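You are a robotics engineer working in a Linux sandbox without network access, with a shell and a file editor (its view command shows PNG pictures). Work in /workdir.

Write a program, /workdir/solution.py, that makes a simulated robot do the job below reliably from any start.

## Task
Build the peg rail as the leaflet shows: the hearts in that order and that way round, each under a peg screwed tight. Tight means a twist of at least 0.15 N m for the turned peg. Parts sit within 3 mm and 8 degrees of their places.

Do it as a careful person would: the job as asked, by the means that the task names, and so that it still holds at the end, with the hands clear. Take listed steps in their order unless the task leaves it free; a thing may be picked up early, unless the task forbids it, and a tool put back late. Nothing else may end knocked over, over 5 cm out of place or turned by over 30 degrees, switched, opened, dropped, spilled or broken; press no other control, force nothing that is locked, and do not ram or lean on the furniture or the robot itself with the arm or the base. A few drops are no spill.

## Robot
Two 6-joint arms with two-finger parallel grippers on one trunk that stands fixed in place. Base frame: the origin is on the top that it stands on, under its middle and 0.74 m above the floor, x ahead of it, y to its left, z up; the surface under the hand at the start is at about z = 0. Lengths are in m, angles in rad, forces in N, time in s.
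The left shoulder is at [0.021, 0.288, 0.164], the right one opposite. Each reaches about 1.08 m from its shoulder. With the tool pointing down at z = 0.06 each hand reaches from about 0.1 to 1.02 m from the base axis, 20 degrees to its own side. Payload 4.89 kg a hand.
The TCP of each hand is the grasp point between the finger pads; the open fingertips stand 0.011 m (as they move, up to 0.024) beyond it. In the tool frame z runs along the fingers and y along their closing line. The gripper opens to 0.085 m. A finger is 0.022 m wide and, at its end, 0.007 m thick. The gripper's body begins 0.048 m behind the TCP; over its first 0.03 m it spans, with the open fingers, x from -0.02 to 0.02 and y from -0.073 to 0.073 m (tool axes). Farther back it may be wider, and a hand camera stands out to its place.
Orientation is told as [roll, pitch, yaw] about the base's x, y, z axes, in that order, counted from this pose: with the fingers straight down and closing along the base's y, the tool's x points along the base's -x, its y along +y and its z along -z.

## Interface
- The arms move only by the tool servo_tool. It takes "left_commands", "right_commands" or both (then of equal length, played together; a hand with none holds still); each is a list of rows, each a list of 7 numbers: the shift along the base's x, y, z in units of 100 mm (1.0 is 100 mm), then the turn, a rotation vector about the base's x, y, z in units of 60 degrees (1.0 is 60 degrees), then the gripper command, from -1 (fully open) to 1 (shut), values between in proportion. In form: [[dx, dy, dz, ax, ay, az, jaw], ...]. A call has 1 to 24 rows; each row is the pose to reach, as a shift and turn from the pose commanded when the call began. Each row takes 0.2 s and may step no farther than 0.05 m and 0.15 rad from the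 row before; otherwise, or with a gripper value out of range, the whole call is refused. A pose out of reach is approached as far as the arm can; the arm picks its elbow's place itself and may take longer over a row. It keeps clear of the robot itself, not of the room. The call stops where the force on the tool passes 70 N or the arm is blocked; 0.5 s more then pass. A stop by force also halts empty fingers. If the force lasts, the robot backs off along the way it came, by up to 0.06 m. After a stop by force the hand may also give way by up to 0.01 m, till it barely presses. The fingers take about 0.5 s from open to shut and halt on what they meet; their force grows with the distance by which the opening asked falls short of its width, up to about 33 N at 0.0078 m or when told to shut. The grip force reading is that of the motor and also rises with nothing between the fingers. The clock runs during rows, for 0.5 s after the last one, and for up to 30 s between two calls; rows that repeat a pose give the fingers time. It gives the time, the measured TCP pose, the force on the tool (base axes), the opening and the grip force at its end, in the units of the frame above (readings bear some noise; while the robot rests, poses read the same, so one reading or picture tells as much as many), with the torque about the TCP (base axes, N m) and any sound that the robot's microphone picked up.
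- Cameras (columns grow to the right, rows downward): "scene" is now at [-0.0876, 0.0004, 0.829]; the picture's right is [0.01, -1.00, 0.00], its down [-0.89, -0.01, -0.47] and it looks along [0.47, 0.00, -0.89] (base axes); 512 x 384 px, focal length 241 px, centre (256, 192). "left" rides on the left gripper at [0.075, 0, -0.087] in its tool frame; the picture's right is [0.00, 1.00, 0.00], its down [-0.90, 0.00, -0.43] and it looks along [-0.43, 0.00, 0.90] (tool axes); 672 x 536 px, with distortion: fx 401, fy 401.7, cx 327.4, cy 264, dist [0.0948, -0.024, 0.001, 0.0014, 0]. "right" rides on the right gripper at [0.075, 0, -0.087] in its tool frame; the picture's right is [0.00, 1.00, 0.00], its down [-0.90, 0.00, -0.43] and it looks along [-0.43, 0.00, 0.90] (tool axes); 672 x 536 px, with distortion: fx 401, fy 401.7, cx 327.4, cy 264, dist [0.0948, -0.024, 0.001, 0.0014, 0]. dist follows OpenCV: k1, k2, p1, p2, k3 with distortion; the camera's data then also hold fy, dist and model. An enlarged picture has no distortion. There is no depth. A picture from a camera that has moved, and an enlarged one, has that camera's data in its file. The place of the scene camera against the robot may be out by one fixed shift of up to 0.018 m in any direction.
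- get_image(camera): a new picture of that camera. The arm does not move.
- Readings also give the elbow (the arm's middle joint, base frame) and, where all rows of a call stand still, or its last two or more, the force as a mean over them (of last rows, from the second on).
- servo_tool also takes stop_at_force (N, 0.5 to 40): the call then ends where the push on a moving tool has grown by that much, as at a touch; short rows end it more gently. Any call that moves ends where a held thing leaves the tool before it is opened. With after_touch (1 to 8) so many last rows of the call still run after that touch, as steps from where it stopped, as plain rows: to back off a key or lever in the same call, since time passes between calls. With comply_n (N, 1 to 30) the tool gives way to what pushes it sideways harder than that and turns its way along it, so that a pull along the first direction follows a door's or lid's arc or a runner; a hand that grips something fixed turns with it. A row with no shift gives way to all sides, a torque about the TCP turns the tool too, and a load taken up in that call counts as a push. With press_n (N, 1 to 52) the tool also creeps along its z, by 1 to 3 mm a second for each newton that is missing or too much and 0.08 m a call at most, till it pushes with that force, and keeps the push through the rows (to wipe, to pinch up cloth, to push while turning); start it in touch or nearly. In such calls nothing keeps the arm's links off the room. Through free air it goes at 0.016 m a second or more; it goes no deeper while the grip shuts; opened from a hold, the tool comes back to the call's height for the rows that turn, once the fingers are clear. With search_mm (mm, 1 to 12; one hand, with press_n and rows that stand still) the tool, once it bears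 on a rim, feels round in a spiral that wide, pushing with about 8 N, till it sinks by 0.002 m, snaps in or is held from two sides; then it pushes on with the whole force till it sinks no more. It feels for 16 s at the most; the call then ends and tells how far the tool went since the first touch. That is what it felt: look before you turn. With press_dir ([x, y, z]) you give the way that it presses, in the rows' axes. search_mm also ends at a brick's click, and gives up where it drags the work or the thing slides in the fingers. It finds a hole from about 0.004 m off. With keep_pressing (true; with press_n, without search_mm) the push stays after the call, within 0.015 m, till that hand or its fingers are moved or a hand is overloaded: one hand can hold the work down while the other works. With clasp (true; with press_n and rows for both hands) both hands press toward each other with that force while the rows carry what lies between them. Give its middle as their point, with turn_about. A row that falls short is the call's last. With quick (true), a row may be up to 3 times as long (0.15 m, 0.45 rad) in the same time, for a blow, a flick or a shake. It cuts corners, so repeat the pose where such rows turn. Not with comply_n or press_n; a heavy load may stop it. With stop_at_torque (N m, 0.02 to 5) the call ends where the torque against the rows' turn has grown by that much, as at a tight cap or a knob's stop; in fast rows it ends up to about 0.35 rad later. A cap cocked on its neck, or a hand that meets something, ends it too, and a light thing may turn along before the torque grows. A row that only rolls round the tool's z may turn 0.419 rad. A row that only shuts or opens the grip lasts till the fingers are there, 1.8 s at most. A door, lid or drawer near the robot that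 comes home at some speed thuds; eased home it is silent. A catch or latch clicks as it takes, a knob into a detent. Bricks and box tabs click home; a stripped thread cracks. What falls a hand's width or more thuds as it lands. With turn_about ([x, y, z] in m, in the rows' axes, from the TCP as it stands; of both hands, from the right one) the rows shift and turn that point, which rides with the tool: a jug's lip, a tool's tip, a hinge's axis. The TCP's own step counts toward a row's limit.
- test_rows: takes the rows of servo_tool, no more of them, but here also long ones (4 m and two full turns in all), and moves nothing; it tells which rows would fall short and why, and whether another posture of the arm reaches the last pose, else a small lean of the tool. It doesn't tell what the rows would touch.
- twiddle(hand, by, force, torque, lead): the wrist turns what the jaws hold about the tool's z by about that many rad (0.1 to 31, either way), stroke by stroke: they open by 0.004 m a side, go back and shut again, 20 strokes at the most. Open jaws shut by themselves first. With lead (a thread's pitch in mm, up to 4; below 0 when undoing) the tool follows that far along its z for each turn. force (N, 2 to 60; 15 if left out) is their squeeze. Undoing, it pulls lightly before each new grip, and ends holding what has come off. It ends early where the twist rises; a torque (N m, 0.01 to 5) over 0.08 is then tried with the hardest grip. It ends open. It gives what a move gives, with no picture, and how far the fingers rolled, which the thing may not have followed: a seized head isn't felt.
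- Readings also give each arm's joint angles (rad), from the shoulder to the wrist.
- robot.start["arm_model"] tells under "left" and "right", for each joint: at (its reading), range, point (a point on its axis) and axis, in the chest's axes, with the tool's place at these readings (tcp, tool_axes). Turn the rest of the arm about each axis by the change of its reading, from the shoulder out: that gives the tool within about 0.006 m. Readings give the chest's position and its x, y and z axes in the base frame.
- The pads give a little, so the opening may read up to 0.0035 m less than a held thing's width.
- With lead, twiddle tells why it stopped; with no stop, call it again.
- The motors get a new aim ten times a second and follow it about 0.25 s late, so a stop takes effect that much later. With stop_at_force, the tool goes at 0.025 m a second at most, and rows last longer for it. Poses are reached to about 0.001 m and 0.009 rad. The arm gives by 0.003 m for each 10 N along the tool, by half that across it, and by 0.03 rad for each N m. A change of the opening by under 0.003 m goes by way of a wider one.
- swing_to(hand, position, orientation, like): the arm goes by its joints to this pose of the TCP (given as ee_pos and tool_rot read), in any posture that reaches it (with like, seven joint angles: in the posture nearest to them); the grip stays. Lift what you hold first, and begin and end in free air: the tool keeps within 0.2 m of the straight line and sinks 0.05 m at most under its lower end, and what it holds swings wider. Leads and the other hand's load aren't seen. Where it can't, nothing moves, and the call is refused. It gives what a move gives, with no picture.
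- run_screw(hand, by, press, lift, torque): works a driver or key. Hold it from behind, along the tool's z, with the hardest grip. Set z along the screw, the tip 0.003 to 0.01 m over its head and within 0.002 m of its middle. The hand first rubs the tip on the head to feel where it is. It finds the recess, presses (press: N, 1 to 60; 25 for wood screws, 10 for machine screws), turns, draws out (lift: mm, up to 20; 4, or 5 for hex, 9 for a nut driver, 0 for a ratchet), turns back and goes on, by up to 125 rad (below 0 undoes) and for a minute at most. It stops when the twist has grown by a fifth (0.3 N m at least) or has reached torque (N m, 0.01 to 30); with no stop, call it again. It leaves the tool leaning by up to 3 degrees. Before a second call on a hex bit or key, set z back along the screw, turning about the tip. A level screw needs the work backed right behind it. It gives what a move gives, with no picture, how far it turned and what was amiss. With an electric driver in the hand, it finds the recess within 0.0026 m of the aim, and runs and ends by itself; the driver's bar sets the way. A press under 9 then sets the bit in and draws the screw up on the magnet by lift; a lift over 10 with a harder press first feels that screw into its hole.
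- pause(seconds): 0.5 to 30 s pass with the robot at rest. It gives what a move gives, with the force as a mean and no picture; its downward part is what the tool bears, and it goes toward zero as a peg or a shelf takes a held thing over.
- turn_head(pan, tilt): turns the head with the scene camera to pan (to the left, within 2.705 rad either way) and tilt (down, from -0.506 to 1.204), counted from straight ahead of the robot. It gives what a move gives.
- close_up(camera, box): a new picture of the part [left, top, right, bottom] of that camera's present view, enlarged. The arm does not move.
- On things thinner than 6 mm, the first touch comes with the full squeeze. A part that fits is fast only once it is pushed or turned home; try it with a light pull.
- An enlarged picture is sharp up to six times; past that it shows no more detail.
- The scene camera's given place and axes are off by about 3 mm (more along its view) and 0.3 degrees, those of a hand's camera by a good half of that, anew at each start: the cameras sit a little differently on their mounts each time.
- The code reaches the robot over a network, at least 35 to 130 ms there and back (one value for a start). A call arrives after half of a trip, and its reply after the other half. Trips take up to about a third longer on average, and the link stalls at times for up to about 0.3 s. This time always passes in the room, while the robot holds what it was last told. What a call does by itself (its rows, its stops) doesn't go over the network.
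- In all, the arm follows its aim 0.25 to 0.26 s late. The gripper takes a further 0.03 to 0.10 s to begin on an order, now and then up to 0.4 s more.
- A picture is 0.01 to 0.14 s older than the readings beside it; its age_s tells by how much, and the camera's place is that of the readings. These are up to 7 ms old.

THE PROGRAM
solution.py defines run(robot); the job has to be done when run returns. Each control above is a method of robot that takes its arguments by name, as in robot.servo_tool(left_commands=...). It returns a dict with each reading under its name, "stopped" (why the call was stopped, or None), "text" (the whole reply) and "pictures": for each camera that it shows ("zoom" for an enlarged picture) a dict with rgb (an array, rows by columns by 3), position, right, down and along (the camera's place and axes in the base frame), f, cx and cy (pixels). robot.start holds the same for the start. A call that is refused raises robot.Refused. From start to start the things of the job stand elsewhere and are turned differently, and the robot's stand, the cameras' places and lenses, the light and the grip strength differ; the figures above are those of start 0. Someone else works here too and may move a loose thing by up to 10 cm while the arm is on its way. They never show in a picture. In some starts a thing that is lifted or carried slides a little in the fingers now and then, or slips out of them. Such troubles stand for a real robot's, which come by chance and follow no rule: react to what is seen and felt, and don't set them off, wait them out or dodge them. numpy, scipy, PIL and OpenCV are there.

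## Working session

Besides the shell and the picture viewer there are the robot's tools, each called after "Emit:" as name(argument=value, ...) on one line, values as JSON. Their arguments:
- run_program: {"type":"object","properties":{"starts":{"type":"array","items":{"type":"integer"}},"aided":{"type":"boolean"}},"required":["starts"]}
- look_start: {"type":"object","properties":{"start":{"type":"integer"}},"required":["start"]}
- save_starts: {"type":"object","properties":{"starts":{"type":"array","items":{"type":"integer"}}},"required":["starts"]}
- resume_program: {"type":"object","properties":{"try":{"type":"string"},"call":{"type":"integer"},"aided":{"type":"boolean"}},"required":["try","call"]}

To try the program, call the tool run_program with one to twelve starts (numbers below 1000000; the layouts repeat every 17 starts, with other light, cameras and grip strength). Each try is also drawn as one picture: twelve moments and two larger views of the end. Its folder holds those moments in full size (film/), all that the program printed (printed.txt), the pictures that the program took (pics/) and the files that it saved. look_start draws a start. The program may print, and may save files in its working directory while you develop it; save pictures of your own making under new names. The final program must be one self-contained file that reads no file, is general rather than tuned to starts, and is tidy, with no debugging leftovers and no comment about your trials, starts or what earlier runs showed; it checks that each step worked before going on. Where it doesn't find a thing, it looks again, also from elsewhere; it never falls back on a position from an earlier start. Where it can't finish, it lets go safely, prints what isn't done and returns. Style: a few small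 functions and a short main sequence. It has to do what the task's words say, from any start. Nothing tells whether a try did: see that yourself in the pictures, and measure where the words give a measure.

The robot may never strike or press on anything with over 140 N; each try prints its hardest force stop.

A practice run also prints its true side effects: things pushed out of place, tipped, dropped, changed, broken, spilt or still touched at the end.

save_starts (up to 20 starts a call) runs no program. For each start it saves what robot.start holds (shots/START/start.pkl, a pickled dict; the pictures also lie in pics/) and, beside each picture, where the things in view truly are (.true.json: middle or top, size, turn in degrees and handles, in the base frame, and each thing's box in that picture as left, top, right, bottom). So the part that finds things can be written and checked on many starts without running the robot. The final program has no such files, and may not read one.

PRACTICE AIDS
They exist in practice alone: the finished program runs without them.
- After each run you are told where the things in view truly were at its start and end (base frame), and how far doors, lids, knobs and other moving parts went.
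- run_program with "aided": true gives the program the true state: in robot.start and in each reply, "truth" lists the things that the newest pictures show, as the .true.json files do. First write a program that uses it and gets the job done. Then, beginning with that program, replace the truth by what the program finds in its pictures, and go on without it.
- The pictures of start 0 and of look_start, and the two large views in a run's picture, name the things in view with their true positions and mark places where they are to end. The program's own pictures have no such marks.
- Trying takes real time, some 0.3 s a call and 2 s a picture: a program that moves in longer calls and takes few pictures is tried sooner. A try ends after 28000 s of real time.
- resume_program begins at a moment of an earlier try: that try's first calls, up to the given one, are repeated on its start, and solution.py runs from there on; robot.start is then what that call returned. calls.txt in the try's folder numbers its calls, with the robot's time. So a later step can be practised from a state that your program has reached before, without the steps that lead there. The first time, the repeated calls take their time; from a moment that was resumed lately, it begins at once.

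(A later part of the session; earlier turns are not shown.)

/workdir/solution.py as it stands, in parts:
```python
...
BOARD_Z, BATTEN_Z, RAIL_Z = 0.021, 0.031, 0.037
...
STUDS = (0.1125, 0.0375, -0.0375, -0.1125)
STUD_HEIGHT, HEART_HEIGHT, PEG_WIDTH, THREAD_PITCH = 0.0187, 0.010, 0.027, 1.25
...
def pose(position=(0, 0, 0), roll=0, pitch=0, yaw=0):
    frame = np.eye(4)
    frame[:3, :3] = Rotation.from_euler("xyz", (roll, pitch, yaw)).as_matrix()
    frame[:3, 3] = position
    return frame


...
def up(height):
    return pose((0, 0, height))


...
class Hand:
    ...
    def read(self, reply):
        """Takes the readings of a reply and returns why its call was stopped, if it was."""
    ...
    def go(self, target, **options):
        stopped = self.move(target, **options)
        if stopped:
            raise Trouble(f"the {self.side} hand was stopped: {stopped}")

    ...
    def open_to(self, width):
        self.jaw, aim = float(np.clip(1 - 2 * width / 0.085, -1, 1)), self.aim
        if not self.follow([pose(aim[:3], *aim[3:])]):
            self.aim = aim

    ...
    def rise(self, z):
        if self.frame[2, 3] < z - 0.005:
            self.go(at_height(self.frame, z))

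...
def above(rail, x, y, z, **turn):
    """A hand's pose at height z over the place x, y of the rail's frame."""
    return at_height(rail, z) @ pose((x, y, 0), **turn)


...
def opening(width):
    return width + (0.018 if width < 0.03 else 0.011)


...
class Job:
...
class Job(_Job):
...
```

Emit:
run_program(starts=[40,41,43,31,32,36,38,39])

```text
start 40: the program ran to its end; ended at 1352 s after 491 calls; force stops 0; side effects: none; picture: runs/026_start40/film.png
truly, at the start (base frame, m): red rail heart middle [0.324, -0.252, 0.026], turned -152.0 degrees; teal rail heart middle [0.424, 0.19, 0.026], turned -154.0 degrees; yellow rail heart middle [0.421, -0.301, 0.026], turned 68.0 degrees; purple rail heart middle [0.408, 0.088, 0.026], turned 124.0 degrees; turned peg middle [0.236, 0.31, 0.048], turned 146.0 degrees; turned peg middle [0.461, 0.002, 0.048], turned 69.0 degrees; turned peg middle [0.392, -0.089, 0.048], turned 177.0 degrees; turned peg middle [0.238, -0.095, 0.048], turned 23.0 degrees; peg rail leaflet middle [0.597, 0.035, 0.133], turned -90.0 degrees; thread spool middle [0.66, -0.515, 0.022], turned 90.0 degrees; rail jig board middle [0.35, 0.035, 0.016], turned -90.0 degrees; white rail middle [0.31, 0.035, 0.038], turned -90.0 degrees; tea towel middle [0.357, -0.45, 0.021], its own corners [[0.47, -0.361, 0.014], [0.467, -0.447, 0.01], [0.261, -0.543, 0.001], [0.388, -0.409, 0.046]], 21% lying open; art brush middle [0.643, 0.576, 0.125], turned -155.0 degrees; art brush middle [0.633, 0.584, 0.126], turned -152.0 degrees; blue sock middle [0.349, 0.495, 0.004], its own corners (two of the hem, then the upper outer ends) [[0.208, 0.532, 0.005], [0.341, 0.429, 0.005], [0.501, 0.502, 0.006], [0.474, 0.552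, 0.007]], the middle of its top edge [0.321, 0.5, 0.001], 100% lying open
truly, at the end (base frame, m): red rail heart middle [0.309, 0.147, 0.042], turned -89.0 degrees; teal rail heart middle [0.31, 0.072, 0.042], turned -89.0 degrees; yellow rail heart middle [0.309, -0.003, 0.042], turned -89.0 degrees; purple rail heart middle [0.31, -0.078, 0.042], turned -89.0 degrees; turned peg middle [0.311, -0.078, 0.074], turned -170.0 degrees; turned peg middle [0.31, -0.003, 0.074], turned -145.0 degrees; turned peg middle [0.309, 0.147, 0.074], turned -39.0 degrees; turned peg middle [0.31, 0.072, 0.074], turned -105.0 degrees; art brush middle [0.633, 0.584, 0.126], turned -152.0 degrees; art brush middle [0.643, 0.576, 0.125], turned -155.0 degrees; art brush middle [0.632, 0.602, 0.126], turned 159.0 degrees
The peg rail is built.
t 1144.3 pictures 61 tests 28 cpu 38
l grip 27.0 21 14 10 7 9 7 4 6 0 4
l grip 26.4 15 11 10 8 7 3 8 0 8 3
r grip 26.8 14 15 8 12 5 6 5 3 1 2
r grip 26.4 23 18 21 12 12 11 6 4 7 4

start 41: the program ran to its end; ended at 1451 s after 579 calls; force stops 0; side effects: none; picture: runs/026_start41/film.png
truly, at the start (base frame, m): red rail heart middle [0.253, -0.172, 0.026], turned 73.0 degrees; teal rail heart middle [0.401, 0.038, 0.026], turned 124.0 degrees; yellow rail heart middle [0.403, 0.196, 0.026], turned 90.0 degrees; purple rail heart middle [0.333, 0.41, 0.026], turned -138.0 degrees; turned peg middle [0.389, 0.3, 0.048], turned 174.0 degrees; turned peg middle [0.375, -0.21, 0.048], turned 42.0 degrees; turned peg middle [0.338, -0.071, 0.048], turned 94.0 degrees; art brush middle [0.643, 0.676, 0.125], turned -155.0 degrees; peg rail leaflet middle [0.597, 0.135, 0.133], turned -90.0 degrees;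 tea towel middle [0.357, -0.35, 0.021], its own corners [[0.47, -0.261, 0.014], [0.467, -0.347, 0.01], [0.261, -0.443, 0.001], [0.388, -0.309, 0.046]], 21% lying open; tall glass middle [0.652, 0.694, 0.075], turned 110.0 degrees; thread spool middle [0.66, -0.415, 0.022], turned 90.0 degrees; blue sock middle [0.349, 0.595, 0.004], its own corners (two of the hem, then the upper outer ends) [[0.208, 0.632, 0.005], [0.341, 0.529, 0.005], [0.501, 0.602, 0.006], [0.474, 0.652, 0.007]], the middle of its top edge [0.321, 0.6, 0.001], 100% lying open
truly, at the end (base frame, m): red rail heart middle [0.309, 0.249, 0.042], turned -89.0 degrees; teal rail heart middle [0.309, 0.174, 0.042], turned -90.0 degrees; yellow rail heart middle [0.309, 0.099, 0.042], turned -89.0 degrees; purple rail heart middle [0.309, 0.024, 0.042], turned -89.0 degrees; turned peg middle [0.31, 0.099, 0.074], turned -57.0 degrees; turned peg middle [0.31, 0.024, 0.074], turned -120.0 degrees; turned peg middle [0.309, 0.174, 0.074], turned -123.0 degrees; turned peg middle [0.309, 0.249, 0.074], turned -166.0 degrees
Trying again, as the peg part has to be moved first.
The peg rail is built.
t 1237.1 pictures 64 tests 82 cpu 36
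l grip 22.6 16 16 14 11 13 16 8 13 14 8
l grip 22.7 11 6 10 12 15 8 14 7 7 -6
l grip 22.7 5 11 14 12 19 13 10 7 6 2
l grip 22.2 9 8 7 16 12 10 10 4 2 3

start 43: the program ran to its end; ended at 1367 s after 494 calls; force stops 0; side effects: none; picture: runs/026_start43/film.png
truly, at the start (base frame, m): red rail heart middle [0.414, -0.16, 0.026], turned 144.0 degrees; teal rail heart middle [0.441, 0.068, 0.026], turned 176.0 degrees; yellow rail heart middle [0.318, -0.129, 0.026], turned -63.0 degrees; purple rail heart middle [0.295, 0.343, 0.026], turned 32.0 degrees; turned peg middle [0.377, 0.24, 0.048], turned 68.0 degrees; turned peg middle [0.442, 0.153, 0.048], turned -177.0 degrees; turned peg middle [0.253, -0.065, 0.048], turned -116.0 degrees; turned peg middle [0.297, -0.192, 0.048], turned 68.0 degrees; peg rail leaflet middle [0.597, 0.135, 0.133], turned -90.0 degrees; rail jig board middle [0.35, 0.135, 0.016], turned -90.0 degrees; white rail middle [0.31, 0.135, 0.038], turned -90.0 degrees; tea towel middle [0.357, -0.35, 0.021], its own corners [[0.47, -0.261, 0.014], [0.467, -0.347, 0.01], [0.261, -0.443, 0.001], [0.388, -0.309, 0.046]], 21% lying open; thread spool middle [0.66, -0.415, 0.022], turned 90.0 degrees
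truly, at the end (base frame, m): red rail heart middle [0.309, 0.248, 0.042], turned -89.0 degrees; teal rail heart middle [0.309, 0.173, 0.042], turned -89.0 degrees; yellow rail heart middle [0.309, 0.098, 0.042], turned -89.0 degrees; purple rail heart middle [0.31, 0.023, 0.042], turned -89.0 degrees; turned peg middle [0.31, 0.098, 0.074], turned -168.0 degrees; turned peg middle [0.309, 0.248, 0.074], turned 11.0 degrees; turned peg middle [0.31, 0.173, 0.074], turned 13.0 degrees; turned peg middle [0.31, 0.023, 0.074], turned -124.0 degrees
Trying again, as the right hand was stopped: stopped in row 4 (right hand): the force on the tool changed by as much as was asked; the commanded pose now lies on the row's line, as far along as the tool got.
The peg rail is built.
t 1155.0 pictures 62 tests 29 cpu 33
l grip 24.0 2 5 8 12 17 11 10 8 3 6
l grip 23.8 11 9 8 12 11 8 11 8 7 5
l grip 24.1 8 14 9 7 6 7 12 12 13 7
l grip 24.0 15 14 11 7 4 6 5 2 3 2

start 31: the program ran to its end; ended at 1393 s after 503 calls; force stops 0; side effects: none; picture: runs/026_start31/film.png
truly, at the start (base frame, m): red rail heart middle [0.221, -0.273, 0.026], turned -177.0 degrees; teal rail heart middle [0.382, 0.038, 0.026], turned 86.0 degrees; yellow rail heart middle [0.412, -0.085, 0.026], turned 35.0 degrees; purple rail heart middle [0.227, -0.009, 0.026], turned 64.0 degrees; turned peg middle [0.276, 0.272, 0.048], turned -164.0 degrees; turned peg middle [0.376, 0.115, 0.048], turned -86.0 degrees; turned peg middle [0.438, -0.19, 0.048], turned -115.0 degrees; turned peg middle [0.237, -0.193, 0.048], turned 138.0 degrees; peg rail leaflet middle [0.597, -0.065, 0.133], turned -90.0 degrees; rail jig board middle [0.35, -0.065, 0.016], turned -90.0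 degrees; white rail middle [0.31, -0.065, 0.038], turned -90.0 degrees
truly, at the end (base frame, m): red rail heart middle [0.309, 0.048, 0.042], turned -89.0 degrees; teal rail heart middle [0.309, -0.027, 0.042], turned -88.0 degrees; yellow rail heart middle [0.31, -0.102, 0.042], turned -88.0 degrees; purple rail heart middle [0.31, -0.177, 0.042], turned -88.0 degrees; turned peg middle [0.311, -0.177, 0.074], turned -35.0 degrees; turned peg middle [0.309, 0.048, 0.074], turned 12.0 degrees; turned peg middle [0.31, -0.027, 0.074], turned 13.0 degrees; turned peg middle [0.31, -0.102, 0.074], turned -79.0 degrees; art brush middle [0.632, 0.484, 0.126], turned -152.0 degrees; art brush middle [0.643, 0.477, 0.125], turned -155.0 degrees; art brush middle [0.632, 0.502, 0.126], turned 159.0 degrees
Trying again, as the fingers did not close on the red part.
The peg rail is built.
t 1176.9 pictures 62 tests 39 cpu 41
l grip 31.0 -3 9 14 16 16 16 15 4 2 4
r grip 30.9 17 15 10 12 11 9 9 14 13 5
r grip 31.2 15 17 19 20 10 6 7 2 4 3
r grip 31.1 23 25 16 15 7 10 11 6 6 6

start 32: the program ran to its end; ended at 1351 s after 487 calls; force stops 0; side effects: none; picture: runs/026_start32/film.png
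truly, at the start (base frame, m): red rail heart middle [0.256, -0.216, 0.026], turned 61.0 degrees; teal rail heart middle [0.433, -0.061, 0.026], turned 114.0 degrees; yellow rail heart middle [0.403, -0.303, 0.026], turned 110.0 degrees; purple rail heart middle [0.346, 0.315, 0.026], turned -146.0 degrees; turned peg middle [0.223, 0.234, 0.048], turned 40.0 degrees; turned peg middle [0.421, 0.105, 0.048], turned 135.0 degrees; turned peg middle [0.387, 0.0, 0.048], turned 167.0 degrees; turned peg middle [0.408, -0.177, 0.048], turned 30.0 degrees; peg rail leaflet middle [0.597, 0.035, 0.133], turned -90.0 degrees; rail jig board middle [0.35, 0.035, 0.016], turned -90.0 degrees; white rail middle [0.31, 0.035, 0.038], turned -90.0 degrees; thread spool middle [0.66, -0.515, 0.022], turned 90.0 degrees; tea towel middle [0.357, -0.45, 0.021], its own corners [[0.471, -0.361, 0.014], [0.468, -0.447, 0.01], [0.261, -0.543, 0.001], [0.388, -0.409, 0.046]], 21% lying open
truly, at the end (base frame, m): red rail heart middle [0.309, 0.148, 0.042], turned -88.0 degrees; teal rail heart middle [0.309, 0.072, 0.042], turned -89.0 degrees; yellow rail heart middle [0.31, -0.002, 0.042], turned -89.0 degrees; purple rail heart middle [0.31, -0.077, 0.042], turned -90.0 degrees; turned peg middle [0.311, -0.077, 0.074], turned -153.0 degrees; turned peg middle [0.309, 0.148, 0.074], turned -33.0 degrees; turned peg middle [0.31, -0.002, 0.074], turned -78.0 degrees; turned peg middle [0.31, 0.073, 0.074], turned -166.0 degrees; art brush middle [0.632, 0.584, 0.126], turned -152.0 degrees; art brush middle [0.643, 0.577, 0.125], turned -155.0 degrees; art brush middle [0.632, 0.602, 0.126], turned 159.0 degrees
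The peg rail is built.
t 1144.7 pictures 60 tests 27 cpu 39
l grip 42.7 20 26 4 10 9 7 5 6 3 3
l grip 42.1 16 16 14 7 11 12 11 8 6 6
r grip 42.5 27 19 17 15 10 15 16 25 10 13
r grip 42.9 16 12 13 11 6 4 2 3 6 2

start 36: the program ran to its end; ended at 1297 s after 475 calls; force stops 0; side effects: none; picture: runs/026_start36/film.png
truly, at the start (base frame, m): red rail heart middle [0.439, 0.105, 0.026], turned 43.0 degrees; teal rail heart middle [0.254, 0.307, 0.026], turned 177.0 degrees; yellow rail heart middle [0.469, -0.237, 0.026], turned 46.0 degrees; purple rail heart middle [0.478, 0.364, 0.026], turned -10.0 degrees; turned peg middle [0.228, 0.185, 0.048], turned -127.0 degrees; turned peg middle [0.415, 0.022, 0.048], turned 119.0 degrees; turned peg middle [0.262, -0.267, 0.048], turned 138.0 degrees; turned peg middle [0.423, -0.127, 0.048], turned -9.0 degrees; peg rail leaflet middle [0.597, 0.035, 0.133], turned -90.0 degrees; tea towel middle [0.357, -0.45, 0.021], its own corners [[0.47, -0.361, 0.014], [0.467, -0.447, 0.01], [0.261, -0.543, 0.001], [0.388, -0.409, 0.046]], 21% lying open; rail jig board middle [0.35, 0.035, 0.016], turned -90.0 degrees; white rail middle [0.31, 0.035, 0.038], turned -90.0 degrees; thread spool middle [0.66, -0.515, 0.022], turned 90.0 degrees
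truly, at the end (base frame, m): red rail heart middle [0.309, 0.148, 0.042], turned -88.0 degrees; teal rail heart middle [0.309, 0.073, 0.042], turned -89.0 degrees; yellow rail heart middle [0.309, -0.002, 0.042], turned -89.0 degrees; purple rail heart middle [0.309, -0.077, 0.042], turned -88.0 degrees; turned peg middle [0.309, 0.073, 0.074], turned 9.0 degrees; turned peg middle [0.309, -0.002, 0.074], turned -103.0 degrees; turned peg middle [0.31, -0.077, 0.074], turned -171.0 degrees; turned peg middle [0.309, 0.148, 0.074], turned 125.0 degrees; art brush middle [0.633, 0.584, 0.126], turned -152.0 degrees; art brush middle [0.643, 0.576, 0.125], turned -155.0 degrees; art brush middle [0.632, 0.602, 0.126], turned 159.0 degrees
The peg rail is built.
t 1092.4 pictures 59 tests 31 cpu 39
l grip 23.5 15 12 10 8 9 9 12 5 12 11
l grip 24.3 11 8 7 6 6 4 0 4 0 3
r grip 23.7 14 12 10 7 8 6 4 5 4 2
r grip 23.7 10 15 7 11 12 6 3 8 4 4

start 38: the program ran to its end; ended at 1394 s after 516 calls; force stops 0; side effects: none; picture: runs/026_start38/film.png
truly, at the start (base frame, m): red rail heart middle [0.291, -0.296, 0.026], turned -84.0 degrees; teal rail heart middle [0.396, -0.028, 0.026], turned -11.0 degrees; yellow rail heart middle [0.396, -0.126, 0.026], turned 12.0 degrees; purple rail heart middle [0.394, 0.079, 0.026], turned 124.0 degrees; turned peg middle [0.237, 0.232, 0.048], turned -53.0 degrees; turned peg middle [0.451, 0.264, 0.048], turned 12.0 degrees; turned peg middle [0.479, -0.283, 0.048], turned -152.0 degrees; turned peg middle [0.221, -0.26, 0.048], turned -153.0 degrees; peg rail leaflet middle [0.597, 0.035, 0.133], turned -90.0 degrees; thread spool middle [0.66, -0.515, 0.022], turned 90.0 degrees; tea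 towel middle [0.357, -0.45, 0.021], its own corners [[0.471, -0.361, 0.014], [0.468, -0.447, 0.01], [0.261, -0.543, 0.001], [0.388, -0.409, 0.046]], 21% lying open; rail jig board middle [0.35, 0.035, 0.016], turned -90.0 degrees; white rail middle [0.31, 0.035, 0.038], turned -90.0 degrees
truly, at the end (base frame, m): red rail heart middle [0.309, 0.148, 0.042], turned -89.0 degrees; teal rail heart middle [0.309, 0.073, 0.042], turned 91.0 degrees; yellow rail heart middle [0.309, -0.001, 0.042], turned -89.0 degrees; purple rail heart middle [0.31, -0.077, 0.042], turned -89.0 degrees; turned peg middle [0.309, 0.148, 0.074], turned 103.0 degrees; turned peg middle [0.31, -0.002, 0.074], turned 146.0 degrees; turned peg middle [0.31, 0.073, 0.074], turned -16.0 degrees; turned peg middle [0.31, -0.077, 0.074], turned -13.0 degrees; art brush middle [0.632, 0.602, 0.126], turned 159.0 degrees
Trying again, as the right hand was stopped: stopped in row 18 (right hand): the held thing left the tool; the commanded pose is now the measured one.
The peg rail is built.
t 1191.2 pictures 66 tests 33 cpu 46
l grip 22.5 13 13 11 8 9 7 13 10 12 9
l grip 22.6 14 13 6 6 5 3 2 0 2 2
r grip 22.7 7 7 11 9 10 4 2 3 -1 3
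r grip 23.0 16 12 6 7 3 5 2 5 5 6

start 39: the program ran to its end; ended at 1447 s after 562 calls; force stops 0; side effects: none; picture: runs/026_start39/film.png
truly, at the start (base frame, m): red rail heart middle [0.415, 0.075, 0.026], turned -7.0 degrees; teal rail heart middle [0.255, 0.361, 0.026], turned -60.0 degrees; yellow rail heart middle [0.259, -0.199, 0.026], turned 37.0 degrees; purple rail heart middle [0.344, 0.293, 0.026], turned 86.0 degrees; turned peg middle [0.271, 0.259, 0.048], turned -177.0 degrees; turned peg middle [0.442, 0.348, 0.048], turned -102.0 degrees; turned peg middle [0.417, -0.059, 0.048], turned -31.0 degrees; turned peg middle [0.406, -0.274, 0.048], turned -142.0 degrees; art brush middle [0.643, 0.576, 0.125], turned -155.0 degrees; art brush middle [0.633, 0.584, 0.126], turned -152.0 degrees; tall glass middle [0.652, 0.594, 0.075], turned 110.0 degrees; peg rail leaflet middle [0.597, 0.035, 0.133], turned -90.0 degrees; blue sock middle [0.349, 0.495, 0.004], its own corners (two of the hem, then the upper outer ends) [[0.208, 0.532, 0.005], [0.341, 0.429, 0.005], [0.501, 0.502, 0.006], [0.474, 0.552, 0.007]], the middle of its top edge [0.321, 0.5, 0.001], 100% lying open; rail jig board middle [0.35, 0.035, 0.016], turned -90.0 degrees; white rail middle [0.31, 0.035, 0.038], turned -90.0 degrees; blue sock middle [0.349, 0.59, 0.004], its own corners (two of the hem, then the upper outer ends) [[0.208, 0.627, 0.005], [0.341, 0.524, 0.005], [0.501, 0.597, 0.006], [0.474, 0.647, 0.007]], the middle of its top edge [0.321, 0.595, 0.001], 100% lying open
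truly, at the end (base frame, m): red rail heart middle [0.309, 0.147, 0.042], turned -89.0 degrees; teal rail heart middle [0.309, 0.072, 0.042], turned -89.0 degrees; yellow rail heart middle [0.309, -0.003, 0.042], turned -89.0 degrees; purple rail heart middle [0.31, -0.078, 0.042], turned -89.0 degrees; turned peg middle [0.311, -0.078, 0.074], turned 33.0 degrees; turned peg middle [0.31, -0.003, 0.074], turned 14.0 degrees; turned peg middle [0.309, 0.147, 0.074], turned 36.0 degrees; turned peg middle [0.31, 0.072, 0.074], turned -9.0 degrees
Trying again, as the left hand was stopped: stopped in row 11 (left hand): the held thing left the tool; the commanded pose is now the measured one.
solution.py:1106: UserWarning: Gimbal lock detected. Setting third angle to zero since it is not possible to uniquely determine all angles.
  _wrap("choose_grasp", lambda r, *a: ["NONE"] if r is None else [r.hand.side, r.part.name, r.width, "at", _c(r.part.frame @ inv(r.held)), "held", _c(r.held), "tests", _S["tests"]])
Trying again, as the peg part has to be moved first.
Trying again, as the peg part has to be moved first.
The peg rail is built.
t 1245.9 pictures 70 tests 47 cpu 44
l grip 28.5 23 14 13 12 12 7 8 14 17 10
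l grip 27.8 19 8 12 7 10 6 6 12 9 6
r grip 27.5 17 15 13 13 10 13 10 10 15 14
r grip 27.6 14 20 16 16 12 8 6 4 4 6
```

```bash
cd /workdir; for s in 41 32 38 36; do tail -1 runs/026_start$s/log.txt | cut -c1-120; grep -n twiddle runs/026_start$s/log.txt | cut -c1-40 | tr '\n' ' '; echo; done; sed -n '425,440p' runs/026_start32/calls.txt | cut -c1-150
cat > /tmp/x4.py <<'EOF'


def run(robot):
    robot.start["pictures"] = {s: robot.get_image(camera=s)["pictures"][s] for s in ("left", "right")}
    job = Job(robot); hand = job.hands[0]
    T = [t for s in ("left", "right", "scene") for t in robot.get_image(camera=s)["truth"]]
    Y = [t for t in T if t["name"] == "white rail"]
    ys = [t["centre"][1] for t in T if "heart" in t["name"]]
    Y = (max(ys) + min(ys)) / 2
    job.rail = pose((0.3095, Y, RAIL_Z))
    def truth(y):
        T = robot.get_image(camera="left")["truth"]
        p = [t for t in T if t["name"] == "turned peg" and abs(t["centre"][1] - y - Y) < 0.01]
        return p[0]["yaw"] if p else np.nan
    hand.go(above(job.rail, 0.0, 0, 0.25))
    tq = lambda n: np.mean([robot.pause(seconds=0.5)["left_wrist_torque"][2] for _ in range(n)])
    def turn(deg, n, **k):
        return robot.servo_tool(left_commands=[[0, 0, 0, 0, 0, deg * j / n / 60, 1] for j in range(1, n + 1)], **k)
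    for y in STUDS[:3]:
        hand.open_to(opening(PEG_WIDTH))
        frame = above(job.rail, 0, y, 0.102)
        hand.go(up(0.08) @ frame); hand.go(frame, stop_at_force=8)
        base = tq(8)
        y0 = truth(y)
        hand.open_to(0)
        rel = lambda: round((truth(y) - y0 + 180) % 360 - 180, 1)
        print("peg", y, "yaw", y0, "after grip", rel())
        turn(60, 24)
        print(" loosened", rel(), round(tq(6) - base, 3))
        for limit in (0.05, 0.1, 0.15, 0.2, 0.25, 0.3):
            hand.read(robot.pause(seconds=0.5)); hand.open_to(opening(PEG_WIDTH)); hand.open_to(0)
            for k in range(3):
                r = turn(-24, 24, stop_at_torque=limit)
                if r["stopped"]: break
            print("  limit", limit, "stop" if r["stopped"] else "NONE", "calls", k + 1, "hand", round(np.degrees(r["left_tool_rot"][2]), 1), "peg", rel(), "now", round(r["left_wrist_torque"][2] - base, 2), "later", round(tq(6) - base, 3))
            if not r["stopped"]: break
        hand.read(robot.pause(seconds=0.5)); hand.open_to(opening(PEG_WIDTH)); print("  opened", rel()); hand.rise(0.18)
EOF
cat dev/main.py /tmp/x4.py > solution.py
```

```text
[1237.1] #433 servo_tool left 22  [505.8 516.2 481.1] [-0.11 -0.17  0.29] F [-0.2, -0.1, -0.1] w 0.0452  
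272:[ 479.5] #210 twiddle right  {'by':  273:[ 541.5] #211 twiddle right  {'by':  335:[ 698.8] #261 twiddle right  {'by':  336:[ 760.5] #262 twiddle right  {'by':  389:[ 896.8] #305 twiddle left  {'by': 3 390:[ 968.9] #306 twiddle left  {'by': 3 481:[1164.0] #427 twiddle left  {'by': 3 482:[1228.1] #428 twiddle left  {'by': 3 
[1144.7] #343 servo_tool left 1  [509.7 413.7 479.4] [-0.17  0.   -0.11] F [-0.04, 0.01, 0.14] w 0.0452  
268:[ 459.3] #205 twiddle left  {'by': 3 269:[ 524.0] #206 twiddle left  {'by': 3 322:[ 656.2] #248 twiddle right  {'by':  323:[ 730.6] #249 twiddle right  {'by':  376:[ 868.7] #292 twiddle left  {'by': 3 377:[ 933.0] #293 twiddle left  {'by': 3 429:[1071.0] #336 twiddle left  {'by': 3 430:[1135.0] #337 twiddle left  {'by': 3 
[1191.2] #372 servo_tool right 17  [ 507.8 -345.9  480.2] [ 0.11 -0.11 -0.11] F [0.3, -0.4, -0.4] w 0.0456  
305:[ 512.9] #236 twiddle left  {'by': 3 306:[ 578.7] #237 twiddle left  {'by': 3 359:[ 710.1] #279 twiddle right  {'by':  360:[ 784.2] #280 twiddle right  {'by':  413:[ 919.2] #323 twiddle left  {'by': 3 414:[ 985.1] #324 twiddle left  {'by': 3 465:[1117.0] #366 twiddle right  {'by':  466:[1183.4] #367 twiddle right  {'by':  
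[1092.4] #331 servo_tool right 17  [ 509.  -344.6  479.5] [-0.17  0.23 -0.17] F [0.2, -0.1, -0.5] w 0.0451  
252:[ 410.4] #194 twiddle right  {'by':  253:[ 483.7] #195 twiddle right  {'by':  307:[ 619.9] #238 twiddle left  {'by': 3 308:[ 685.8] #239 twiddle left  {'by': 3 361:[ 823.0] #282 twiddle left  {'by': 3 362:[ 888.1] #283 twiddle left  {'by': 3 413:[1017.4] #325 twiddle right  {'by':  414:[1084.5] #326 twiddle right  {'by':  
425 1264.5 s servo_tool
426 1265.6 s pause
427 1267.3 s servo_tool
428 1268.3 s pause
429 1269.7 s servo_tool
430 1270.8 s pause
431 1272.2 s servo_tool
432 1273.3 s pause
433 1274.6 s servo_tool
434 1275.7 s pause
435 1277.1 s servo_tool
436 1278.2 s pause
437 1279.6 s servo_tool
438 1280.6 s pause
439 1282.0 s servo_tool
440 1283.1 s pause
```

Emit:
resume_program(try="026_start32", call=343, aided=true)

```text
start 32: the program ran to its end; ended at 1491 s after 284 calls; force stops 0; side effects: none; picture: runs/027_start32/film.png
truly, at the start (base frame, m): red rail heart middle [0.256, -0.216, 0.026], turned 61.0 degrees; teal rail heart middle [0.433, -0.061, 0.026], turned 114.0 degrees; yellow rail heart middle [0.403, -0.303, 0.026], turned 110.0 degrees; purple rail heart middle [0.346, 0.315, 0.026], turned -146.0 degrees; turned peg middle [0.223, 0.234, 0.048], turned 40.0 degrees; turned peg middle [0.421, 0.105, 0.048], turned 135.0 degrees; turned peg middle [0.387, 0.0, 0.048], turned 167.0 degrees; turned peg middle [0.408, -0.177, 0.048], turned 30.0 degrees; peg rail leaflet middle [0.597, 0.035, 0.133], turned -90.0 degrees; rail jig board middle [0.35, 0.035, 0.016], turned -90.0 degrees; white rail middle [0.31, 0.035, 0.038], turned -90.0 degrees; thread spool middle [0.66, -0.515, 0.022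], turned 90.0 degrees; tea towel middle [0.357, -0.45, 0.021], its own corners [[0.471, -0.361, 0.014], [0.468, -0.447, 0.01], [0.261, -0.543, 0.001], [0.388, -0.409, 0.046]], 21% lying open
truly, at the end (base frame, m): red rail heart middle [0.31, 0.148, 0.042], turned -90.0 degrees; teal rail heart middle [0.31, 0.073, 0.042], turned -91.0 degrees; yellow rail heart middle [0.309, -0.002, 0.042], turned -91.0 degrees; purple rail heart middle [0.309, -0.077, 0.042], turned -91.0 degrees; turned peg middle [0.309, -0.077, 0.074], turned -177.0 degrees; turned peg middle [0.311, 0.148, 0.074], turned -51.0 degrees; turned peg middle [0.31, -0.002, 0.074], turned -82.0 degrees; turned peg middle [0.31, 0.073, 0.074], turned -179.0 degrees; white rail middle [0.31, 0.035, 0.038], turned -90.0 degrees; rail jig board middle [0.35, 0.035, 0.016], turned -90.0 degrees; peg rail leaflet middle [0.597, 0.035, 0.133], turned -90.0 degrees
peg 0.1125 yaw -57.0 after grip 0.0
 loosened 59.0 -0.006
  limit 0.05 stop calls 2 hand 23.7 peg 22.0 now -0.03 later -0.029
  limit 0.1 stop calls 1 hand 18.5 peg 17.0 now -0.08 later -0.022
  limit 0.15 stop calls 1 hand 14.4 peg 13.0 now -0.07 later -0.046
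  limit 0.2 stop calls 1 hand 10.8 peg 10.0 now -0.11 later -0.029
  limit 0.25 stop calls 1 hand 7.1 peg 7.0 now -0.03 later -0.022
  limit 0.3 stop calls 1 hand 4.4 peg 5.0 now -0.11 later -0.042
  opened 5.0
peg 0.0375 yaw -180.0 after grip 1.0
 loosened 49.0 0.025
  limit 0.05 stop calls 2 hand 29.1 peg 18.0 now -0.06 later -0.025
  limit 0.1 stop calls 1 hand 26.3 peg 15.0 now -0.06 later -0.01
  limit 0.15 stop calls 1 hand 22.3 peg 11.0 now 0.03 later -0.002
  limit 0.2 stop calls 1 hand 19.2 peg 8.0 now -0.06 later -0.025
  limit 0.25 stop calls 1 hand 15.5 peg 4.0 now -0.02 later -0.007
  limit 0.3 stop calls 1 hand 10.0 peg 0.0 now -0.04 later -0.028
  opened 1.0
peg -0.0375 yaw -88.0 after grip 0.0
 loosened 45.0 -0.027
  limit 0.05 stop calls 1 hand 40.0 peg 25.0 now -0.03 later -0.05
  limit 0.1 stop calls 1 hand 33.5 peg 18.0 now -0.08 later -0.03
  limit 0.15 stop calls 1 hand 28.7 peg 13.0 now -0.1 later -0.05
  limit 0.2 stop calls 1 hand 26.8 peg 12.0 now 0.02 later -0.045
  limit 0.25 stop calls 1 hand 21.6 peg 8.0 now -0.13 later -0.05
  limit 0.3 stop calls 1 hand 18.4 peg 6.0 now -0.02 later -0.035
  opened 6.0
```

Emit:
resume_program(try="026_start36", call=331, aided=true)

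```text
start 36: the program ran to its end; ended at 1444 s after 285 calls; force stops 0; side effects: none; picture: runs/028_start36/film.png
truly, at the start (base frame, m): red rail heart middle [0.439, 0.105, 0.026], turned 43.0 degrees; teal rail heart middle [0.254, 0.307, 0.026], turned 177.0 degrees; yellow rail heart middle [0.469, -0.237, 0.026], turned 46.0 degrees; purple rail heart middle [0.478, 0.364, 0.026], turned -10.0 degrees; turned peg middle [0.228, 0.185, 0.048], turned -127.0 degrees; turned peg middle [0.415, 0.022, 0.048], turned 119.0 degrees; turned peg middle [0.262, -0.267, 0.048], turned 138.0 degrees; turned peg middle [0.423, -0.127, 0.048], turned -9.0 degrees; peg rail leaflet middle [0.597, 0.035, 0.133], turned -90.0 degrees; tea towel middle [0.357, -0.45, 0.021], its own corners [[0.47, -0.361, 0.014], [0.467, -0.447, 0.01], [0.261, -0.543, 0.001], [0.388, -0.409, 0.046]], 21% lying open; rail jig board middle [0.35, 0.035, 0.016], turned -90.0 degrees; white rail middle [0.31, 0.035, 0.038], turned -90.0 degrees; thread spool middle [0.66, -0.515, 0.022], turned 90.0 degrees
truly, at the end (base frame, m): red rail heart middle [0.31, 0.148, 0.042], turned -90.0 degrees; teal rail heart middle [0.309, 0.073, 0.042], turned -91.0 degrees; yellow rail heart middle [0.309, -0.002, 0.042], turned -91.0 degrees; purple rail heart middle [0.309, -0.077, 0.042], turned -89.0 degrees; turned peg middle [0.31, 0.073, 0.074], turned -15.0 degrees; turned peg middle [0.31, -0.002, 0.074], turned -127.0 degrees; turned peg middle [0.309, -0.077, 0.074], turned 169.0 degrees; turned peg middle [0.31, 0.148, 0.074], turned 116.0 degrees; white rail middle [0.31, 0.036, 0.038], turned -90.0 degrees; rail jig board middle [0.35, 0.035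, 0.016], turned -90.0 degrees; peg rail leaflet middle [0.597, 0.035, 0.133], turned -90.0 degrees
peg 0.1125 yaw 115.0 after grip 0.0
 loosened 43.0 -0.006
  limit 0.05 stop calls 2 hand 30.4 peg 14.0 now -0.04 later -0.028
  limit 0.1 stop calls 1 hand 28.9 peg 13.0 now 0.03 later 0.001
  limit 0.15 stop calls 1 hand 22.9 peg 8.0 now -0.09 later -0.018
  limit 0.2 stop calls 1 hand 17.3 peg 5.0 now -0.15 later -0.032
  limit 0.25 stop calls 1 hand 13.1 peg 2.0 now -0.1 later -0.028
  limit 0.3 stop calls 1 hand 9.5 peg 1.0 now -0.05 later 0.003
  opened 1.0
peg 0.0375 yaw -15.0 after grip 0.0
 loosened 60.0 -0.0
  limit 0.05 stop calls 2 hand 18.3 peg 19.0 now -0.05 later -0.015
  limit 0.1 stop calls 1 hand 12.5 peg 13.0 now -0.07 later -0.035
  limit 0.15 stop calls 1 hand 5.9 peg 8.0 now 0.03 later -0.015
  limit 0.2 stop calls 1 hand 1.1 peg 5.0 now -0.1 later -0.032
  limit 0.25 stop calls 1 hand -5.1 peg 2.0 now 0.01 later 0.006
  limit 0.3 stop calls 1 hand -7.8 peg 0.0 now -0.04 later -0.014
  opened 0.0
peg -0.0375 yaw -127.0 after grip 0.0
 loosened 60.0 -0.021
  limit 0.05 stop calls 2 hand 15.2 peg 18.0 now -0.04 later -0.018
  limit 0.1 stop calls 1 hand 9.5 peg 12.0 now -0.08 later -0.021
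  limit 0.15 stop calls 1 hand 5.4 peg 8.0 now -0.08 later -0.033
  limit 0.2 stop calls 1 hand 1.2 peg 5.0 now -0.08 later -0.018
  limit 0.25 stop calls 1 hand -2.7 peg 2.0 now -0.17 later -0.026
  limit 0.3 stop calls 1 hand -7.7 peg 0.0 now -0.05 later -0.016
  opened 0.0
```

```bash
cd /workdir; cp dev/main.py solution.py; cat dev/f.sh; for s in 43 38 39 31 41; do echo == $s; grep -n -e '!!' runs/026_start$s/log.txt | cut -c1-150; done
```

```text
#!/bin/bash
# usage: f.sh run [from_t] [to_t]
grep -v "^      " /workdir/runs/$1/log.txt | grep -v " picture {" | grep -E "==|!!|>>|stop_at_force|press_n|twiddle|pause" | grep -v -E "== survey|>> pick_up" | sed 's/servo_tool //; s/stopped in row/row/; s/ (left hand)//; s/ (right hand)//; s/; the.*//; s/stop_at_force/saf/; s/  */ /g' | cut -c1-200 | awk -F'[][]' -v a=${2:-0} -v b=${3:-99999} '$2+0>=a && $2+0<=b'
== 43
59:[ 101.5] !! pick_up the right hand was stopped: stopped in row 4 (right hand): the force on the tool changed by as much as was asked; the commanded
60:[ 101.5] !! set_heart the right hand was stopped: stopped in row 4 (right hand): the force on the tool changed by as much as was asked; the command
== 38
105:[ 161.6] !! lower_onto_stud the right hand was stopped: stopped in row 18 (right hand): the held thing left the tool; the commanded pose is now th
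106:[ 161.6] !! set_heart the right hand was stopped: stopped in row 18 (right hand): the held thing left the tool; the commanded pose is now the meas
== 39
291:[ 533.1] !! lower_onto_stud the left hand was stopped: stopped in row 11 (left hand): the held thing left the tool; the commanded pose is now the 
292:[ 533.1] !! start_thread the left hand was stopped: stopped in row 11 (left hand): the held thing left the tool; the commanded pose is now the mea
293:[ 533.1] !! screw_peg the left hand was stopped: stopped in row 11 (left hand): the held thing left the tool; the commanded pose is now the measur
427:[ 971.7] !! screw_peg the peg part has to be moved first
461:[1022.8] !! screw_peg the peg part has to be moved first
== 31
62:[ 107.8] !! pick_up the fingers did not close on the red part
63:[ 107.8] !! set_heart the fingers did not close on the red part
== 41
425:[1018.0] !! screw_peg the peg part has to be moved first
```

```bash
cd /workdir; sed -n 36,85p runs/026_start43/log.txt | cut -c1-190; echo; sed -n 50,90p runs/026_start31/log.txt | cut -c1-190
```

```text
[  75.4] #35 servo_tool left 13  [510.  515.2 479.6] [0.   0.06 0.11] F [0.3, 0.5, 0.2] w 0.085  
[  78.7] #37 servo_tool right 13  [325.6 -44.4 350. ] [0.06 0.   0.23] F [0.5, 0.5, -0.3] w 0.0853  
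[  78.7] #38 picture {'camera': 'right'}
[  82.0] #39 servo_tool right 13  [ 510.2 -244.9  480.1] [0.06 0.   0.23] F [0.0, 0.1, -0.4] w 0.0853  
[  82.0] == survey 
      teal [442.29  67.1   21.     0.     0.   175.62] 
      purple [295.22 342.42  21.     0.     0.    31.62] 
      peg [442.84 152.42  21.     0.     0.     0.42] 
      peg [377.4  239.29  21.     0.     0.    -0.36] 
      red [ 414.03 -160.26   21.      0.      0.    143.97] 
      yellow [ 318.66 -129.6    21.      0.      0.    -63.17] 
      peg [253.01 -65.15  21.     0.     0.    -0.37] 
      peg [ 297.07 -192.18   21.      0.      0.     -0.22] (2.8s)
[  82.0] == choose_grasp right red 0.0443 at [ 415.77 -165.85   44.66    0.      0.   -172.03] held [  0.95  -5.78 -23.65   0.     0.   -44.  ] tests 5 (0.4s)
[  86.1] #41 servo_tool right 1  [ 510.1 -244.8  480.2] [0.06 0.   0.23] F [0.15, -0.24, -0.21] w 0.0551  
[  91.1] #42 servo_tool right 22  [ 451.9 -196.5  315.7] [  0.     0.11 116.14] F [-0.1, 0.2, 1.4] w 0.0551  
[  95.1] #43 servo_tool right 17  [ 416.  -166.1  215. ] [  -0.11    0.   -172.4 ] F [-0.5, 0.8, 0.5] w 0.0551  
[  96.9] #44 servo_tool right 6  [ 415.4 -165.9  114.6] [  -0.11    0.   -171.89] F [0.0, -1.3, -0.1] w 0.0551  
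[  96.9] #45 picture {'camera': 'right'}
[  96.9] == look_closely red [ 413.58 -159.94   21.      0.      0.    144.21] change [-0.45  0.32  0.  ] 0.003 (0.1s)
[  96.9] >> pick_up
[  98.3] #46 servo_tool right 3  [ 415.1 -166.2   99.3] [  -0.11    0.   -171.89] F [-0.1, -0.3, 0.9] w 0.0551  
[ 101.5] #47 servo_tool right 4 {'stop_at_force': 5} [ 415.4 -165.7   45.1] [  -0.23    0.   -171.89] F [1.0, 0.0, 0.9] w 0.0551 stopped in row 4 (right hand): TOUCH; the  
[ 101.5] !! pick_up the right hand was stopped: stopped in row 4 (right hand): the force on the tool changed by as much as was asked; the commanded pose now lies on the row's line, as far al
[ 101.5] !! set_heart the right hand was stopped: stopped in row 4 (right hand): the force on the tool changed by as much as was asked; the commanded pose now lies on the row's line, as far 
[ 103.7] #48 servo_tool right 8  [ 414.9 -165.1  199.7] [  -0.11    0.   -171.89] F [0.4, -0.3, -0.3] w 0.0551  
[ 108.7] #49 servo_tool right 22  [ 473.6 -214.8  372.8] [ 0.17  0.   71.91] F [0.3, -0.9, 0.2] w 0.0551  
[ 112.7] #50 servo_tool right 17  [ 509.5 -245.3  479.4] [ 0.   -0.11  0.11] F [-0.3, -0.2, -0.4] w 0.0551  
[ 112.7] >> set_heart
[ 115.9] #52 servo_tool left 13  [324.9 314.8 349.4] [0.   0.06 0.11] F [0.5, -0.8, 0.4] w 0.085  
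[ 115.9] #53 picture {'camera': 'left'}
[ 119.2] #54 servo_tool left 13  [509.9 515.  479.4] [0.   0.06 0.11] F [0.2, 0.4, 0.1] w 0.085  
[ 122.5] #56 servo_tool right 13  [324.7 -45.2 350.1] [ 0.   -0.11  0.11] F [-1.0, -0.7, -0.3] w 0.0551  
[ 122.5] #57 picture {'camera': 'right'}
[ 125.9] #58 servo_tool right 13  [ 509.6 -244.7  480.2] [ 0.   -0.11  0.11] F [1.0, 0.2, -0.7] w 0.0551  
[ 125.9] == survey 
      teal [442.21  66.95  21.     0.     0.   176.14] 
      purple [295.35 342.35  21.     0.     0.    31.9 ] 
      peg [377.45 239.16  21.     0.     0.    -0.29] 
      peg [442.76 152.24  21.     0.     0.     0.49] 
      red [ 397.95 -104.86   21.      0.      0.    146.61] 
      yellow [ 318.88 -129.61   21.      0.      0.    -63.1 ] 
      peg [253.13 -65.13  21.     0.     0.    -0.28] 
      peg [ 297.33 -192.28   21.      0.      0.     -0.1 ] (3.5s)
[ 125.9] == choose_grasp right red 0.0443 at [ 399.94 -110.37   44.66    0.      0.     10.61] held [ -0.95   5.78 -23.65   0.     0.   136.  ] tests 8 (0.4s)
[ 130.4] #60 servo_tool right 1  [ 509.6 -244.6  480.2] [ 0.   -0.11  0.11] F [-0.2, -0.08, 0.38] w 0.0551  
[ 133.6] #61 servo_tool right 13  [ 399.8 -111.1  215.3] [-0.11  0.17 10.49] F [0.2, 0.6, -0.4] w 0.0551  
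[ 135.4] #62 servo_tool right 6  [ 400.4 -110.9  114.6] [-0.11  0.17 10.49] F [-0.9, -0.3, 0.3] w 0.0551  
[ 135.4] #63 picture {'camera': 'right'}
[ 135.4] == look_closely red [ 397.69 -104.66   21.      0.      0.    146.99] change [-0.26  0.2   0.  ] 0.005 (0.1s)

[  85.2] test left hand would fall short: row 4, 5, 6, 7, 8, 9, 10, 11, 12, 13, 14 (row 4: the arm would meet the other arm; short by 0.039 m and 0.087 rad; another posture o
[  85.2] == choose_grasp right red 0.0516 at [ 221.3  -279.71   45.59    0.    -15.    -86.85] held [-12.17  -0.   -22.2  -15.     0.   -90.  ] tests 12 (0.6s)
[  94.3] #49 servo_tool right 1  [ 509.5 -444.9  478.8] [0.11 0.   0.  ] F [-0.2, -0.1, -0.21] w 0.0632  
[  99.4] #50 servo_tool right 22  [ 219.7 -236.1  209.9] [  0.  -14.9 -86.8] F [0.1, 0.8, 0.4] w 0.0632  
[ 101.2] #51 servo_tool right 6  [ 220.5 -262.2  113.6] [  0.  -14.9 -86.8] F [0.7, 0.6, 0.4] w 0.0632  
[ 101.2] #52 picture {'camera': 'right'}
[ 101.2] == look_closely red [ 221.25 -274.14   21.      0.      0.   -176.65] change [ 0.29 -0.43  0.  ] 0.004 (0.1s)
[ 101.2] >> pick_up
[ 102.7] #53 servo_tool right 3  [ 220.3 -265.6   99. ] [  0.  -14.9 -86.8] F [-0.4, 0.6, -1.0] w 0.0632  
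[ 105.7] #54 servo_tool right 4 {'stop_at_force': 5} [ 220.4 -278.7   44.9] [  0.  -14.9 -86.8] F [-0.1, 0.6, 0.3] w 0.0632  
[ 106.8] #55 servo_tool right 1  [ 220.3 -278.7   44.9] [  0.  -14.9 -86.8] F [0.1, 0.21, 0.08] w 0.044  
[ 107.8] #56 servo_tool right 1  [ 220.3 -278.7   44.9] [  0.  -14.9 -86.8] F [-0.11, -0.03, 0.03] w 0.0631  
[ 107.8] !! pick_up the fingers did not close on the red part
[ 107.8] !! set_heart the fingers did not close on the red part
[ 110.1] #57 servo_tool right 8  [ 221.  -279.4  200.1] [  0.  -14.9 -86.8] F [-0.7, -0.3, -0.7] w 0.0631  
[ 115.1] #58 servo_tool right 22  [ 511.2 -444.7  479.7] [0.   0.11 0.23] F [-0.2, -0.1, 0.1] w 0.0631  
[ 115.1] >> set_heart
[ 118.5] #60 servo_tool left 13  [324.  114.3 349.2] [ 0.   -0.17 -0.11] F [-0.1, 0.8, 0.5] w 0.0851  
[ 118.5] #61 picture {'camera': 'left'}
[ 121.9] #62 servo_tool left 13  [509.8 315.2 479. ] [ 0.   -0.11 -0.11] F [-0.4, -0.8, -0.2] w 0.0851  
[ 125.3] #64 servo_tool right 13  [ 325.3 -243.3  350.2] [0.   0.   0.23] F [0.2, 0.2, 0.8] w 0.0631  
[ 125.3] #65 picture {'camera': 'right'}
[ 128.7] #66 servo_tool right 13  [ 511.3 -445.4  479.2] [0.   0.11 0.23] F [-0.3, -0.6, -0.3] w 0.0631  
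[ 128.7] == survey 
      yellow [411.58 -84.34  21.     0.     0.    35.52] 
      teal [382.22  38.15  21.     0.     0.    85.68] 
      purple [227.02  -8.63  21.     0.     0.    63.97] 
      peg [ 437.83 -189.76   21.      0.      0.     -0.4 ] 
      peg [375.92 115.05  21.     0.     0.     0.02] 
      peg [277.46 281.03  -0.     0.     0.     0.68] 
      red [ 276.64 -319.29   21.      0.      0.   -178.78] 
      peg [ 237.37 -191.05   23.13    2.83    0.21   -2.76] (3.3s)
[ 128.7] == choose_grasp right red 0.0443 at [ 281.42 -322.69   44.66    0.      0.     45.22] held [ -0.95   5.78 -23.65   0.     0.   136.  ] tests 18 (0.5s)
[ 133.8] #71 servo_tool right 1  [ 511.3 -445.3  479.3] [0.   0.11 0.23] F [-0.11, -0.06, -0.08] w 0.0551  
[ 137.4] #72 servo_tool right 15  [ 281.2 -322.   214.4] [-0.11 -0.11 45.09] F [0.8, -0.2, 0.6] w 0.0551  
[ 139.3] #73 servo_tool right 6  [ 282.8 -323.3  114.1] [-0.11 -0.11 45.09] F [0.1, -0.1, 0.5] w 0.0551  
[ 139.3] #74 picture {'camera': 'right'}
[ 139.3] == look_closely red [ 275.87 -318.57   21.      0.      0.   -178.78] change [-0.77  0.72  0.  ] 0.001 (0.1s)
[ 139.3] >> pick_up
[ 140.7] #75 servo_tool right 3  [ 281.2 -322.8   99.4] [-0.11 -0.11 45.09] F [-0.1, -0.6, -1.0] w 0.0551  
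[ 143.8] #76 servo_tool right 4 {'stop_at_force': 5} [ 280.2 -321.5   45.8] [-0.11 -0.11 45.09] F [-0.1, -0.5, 0.0] w 0.0551  
```

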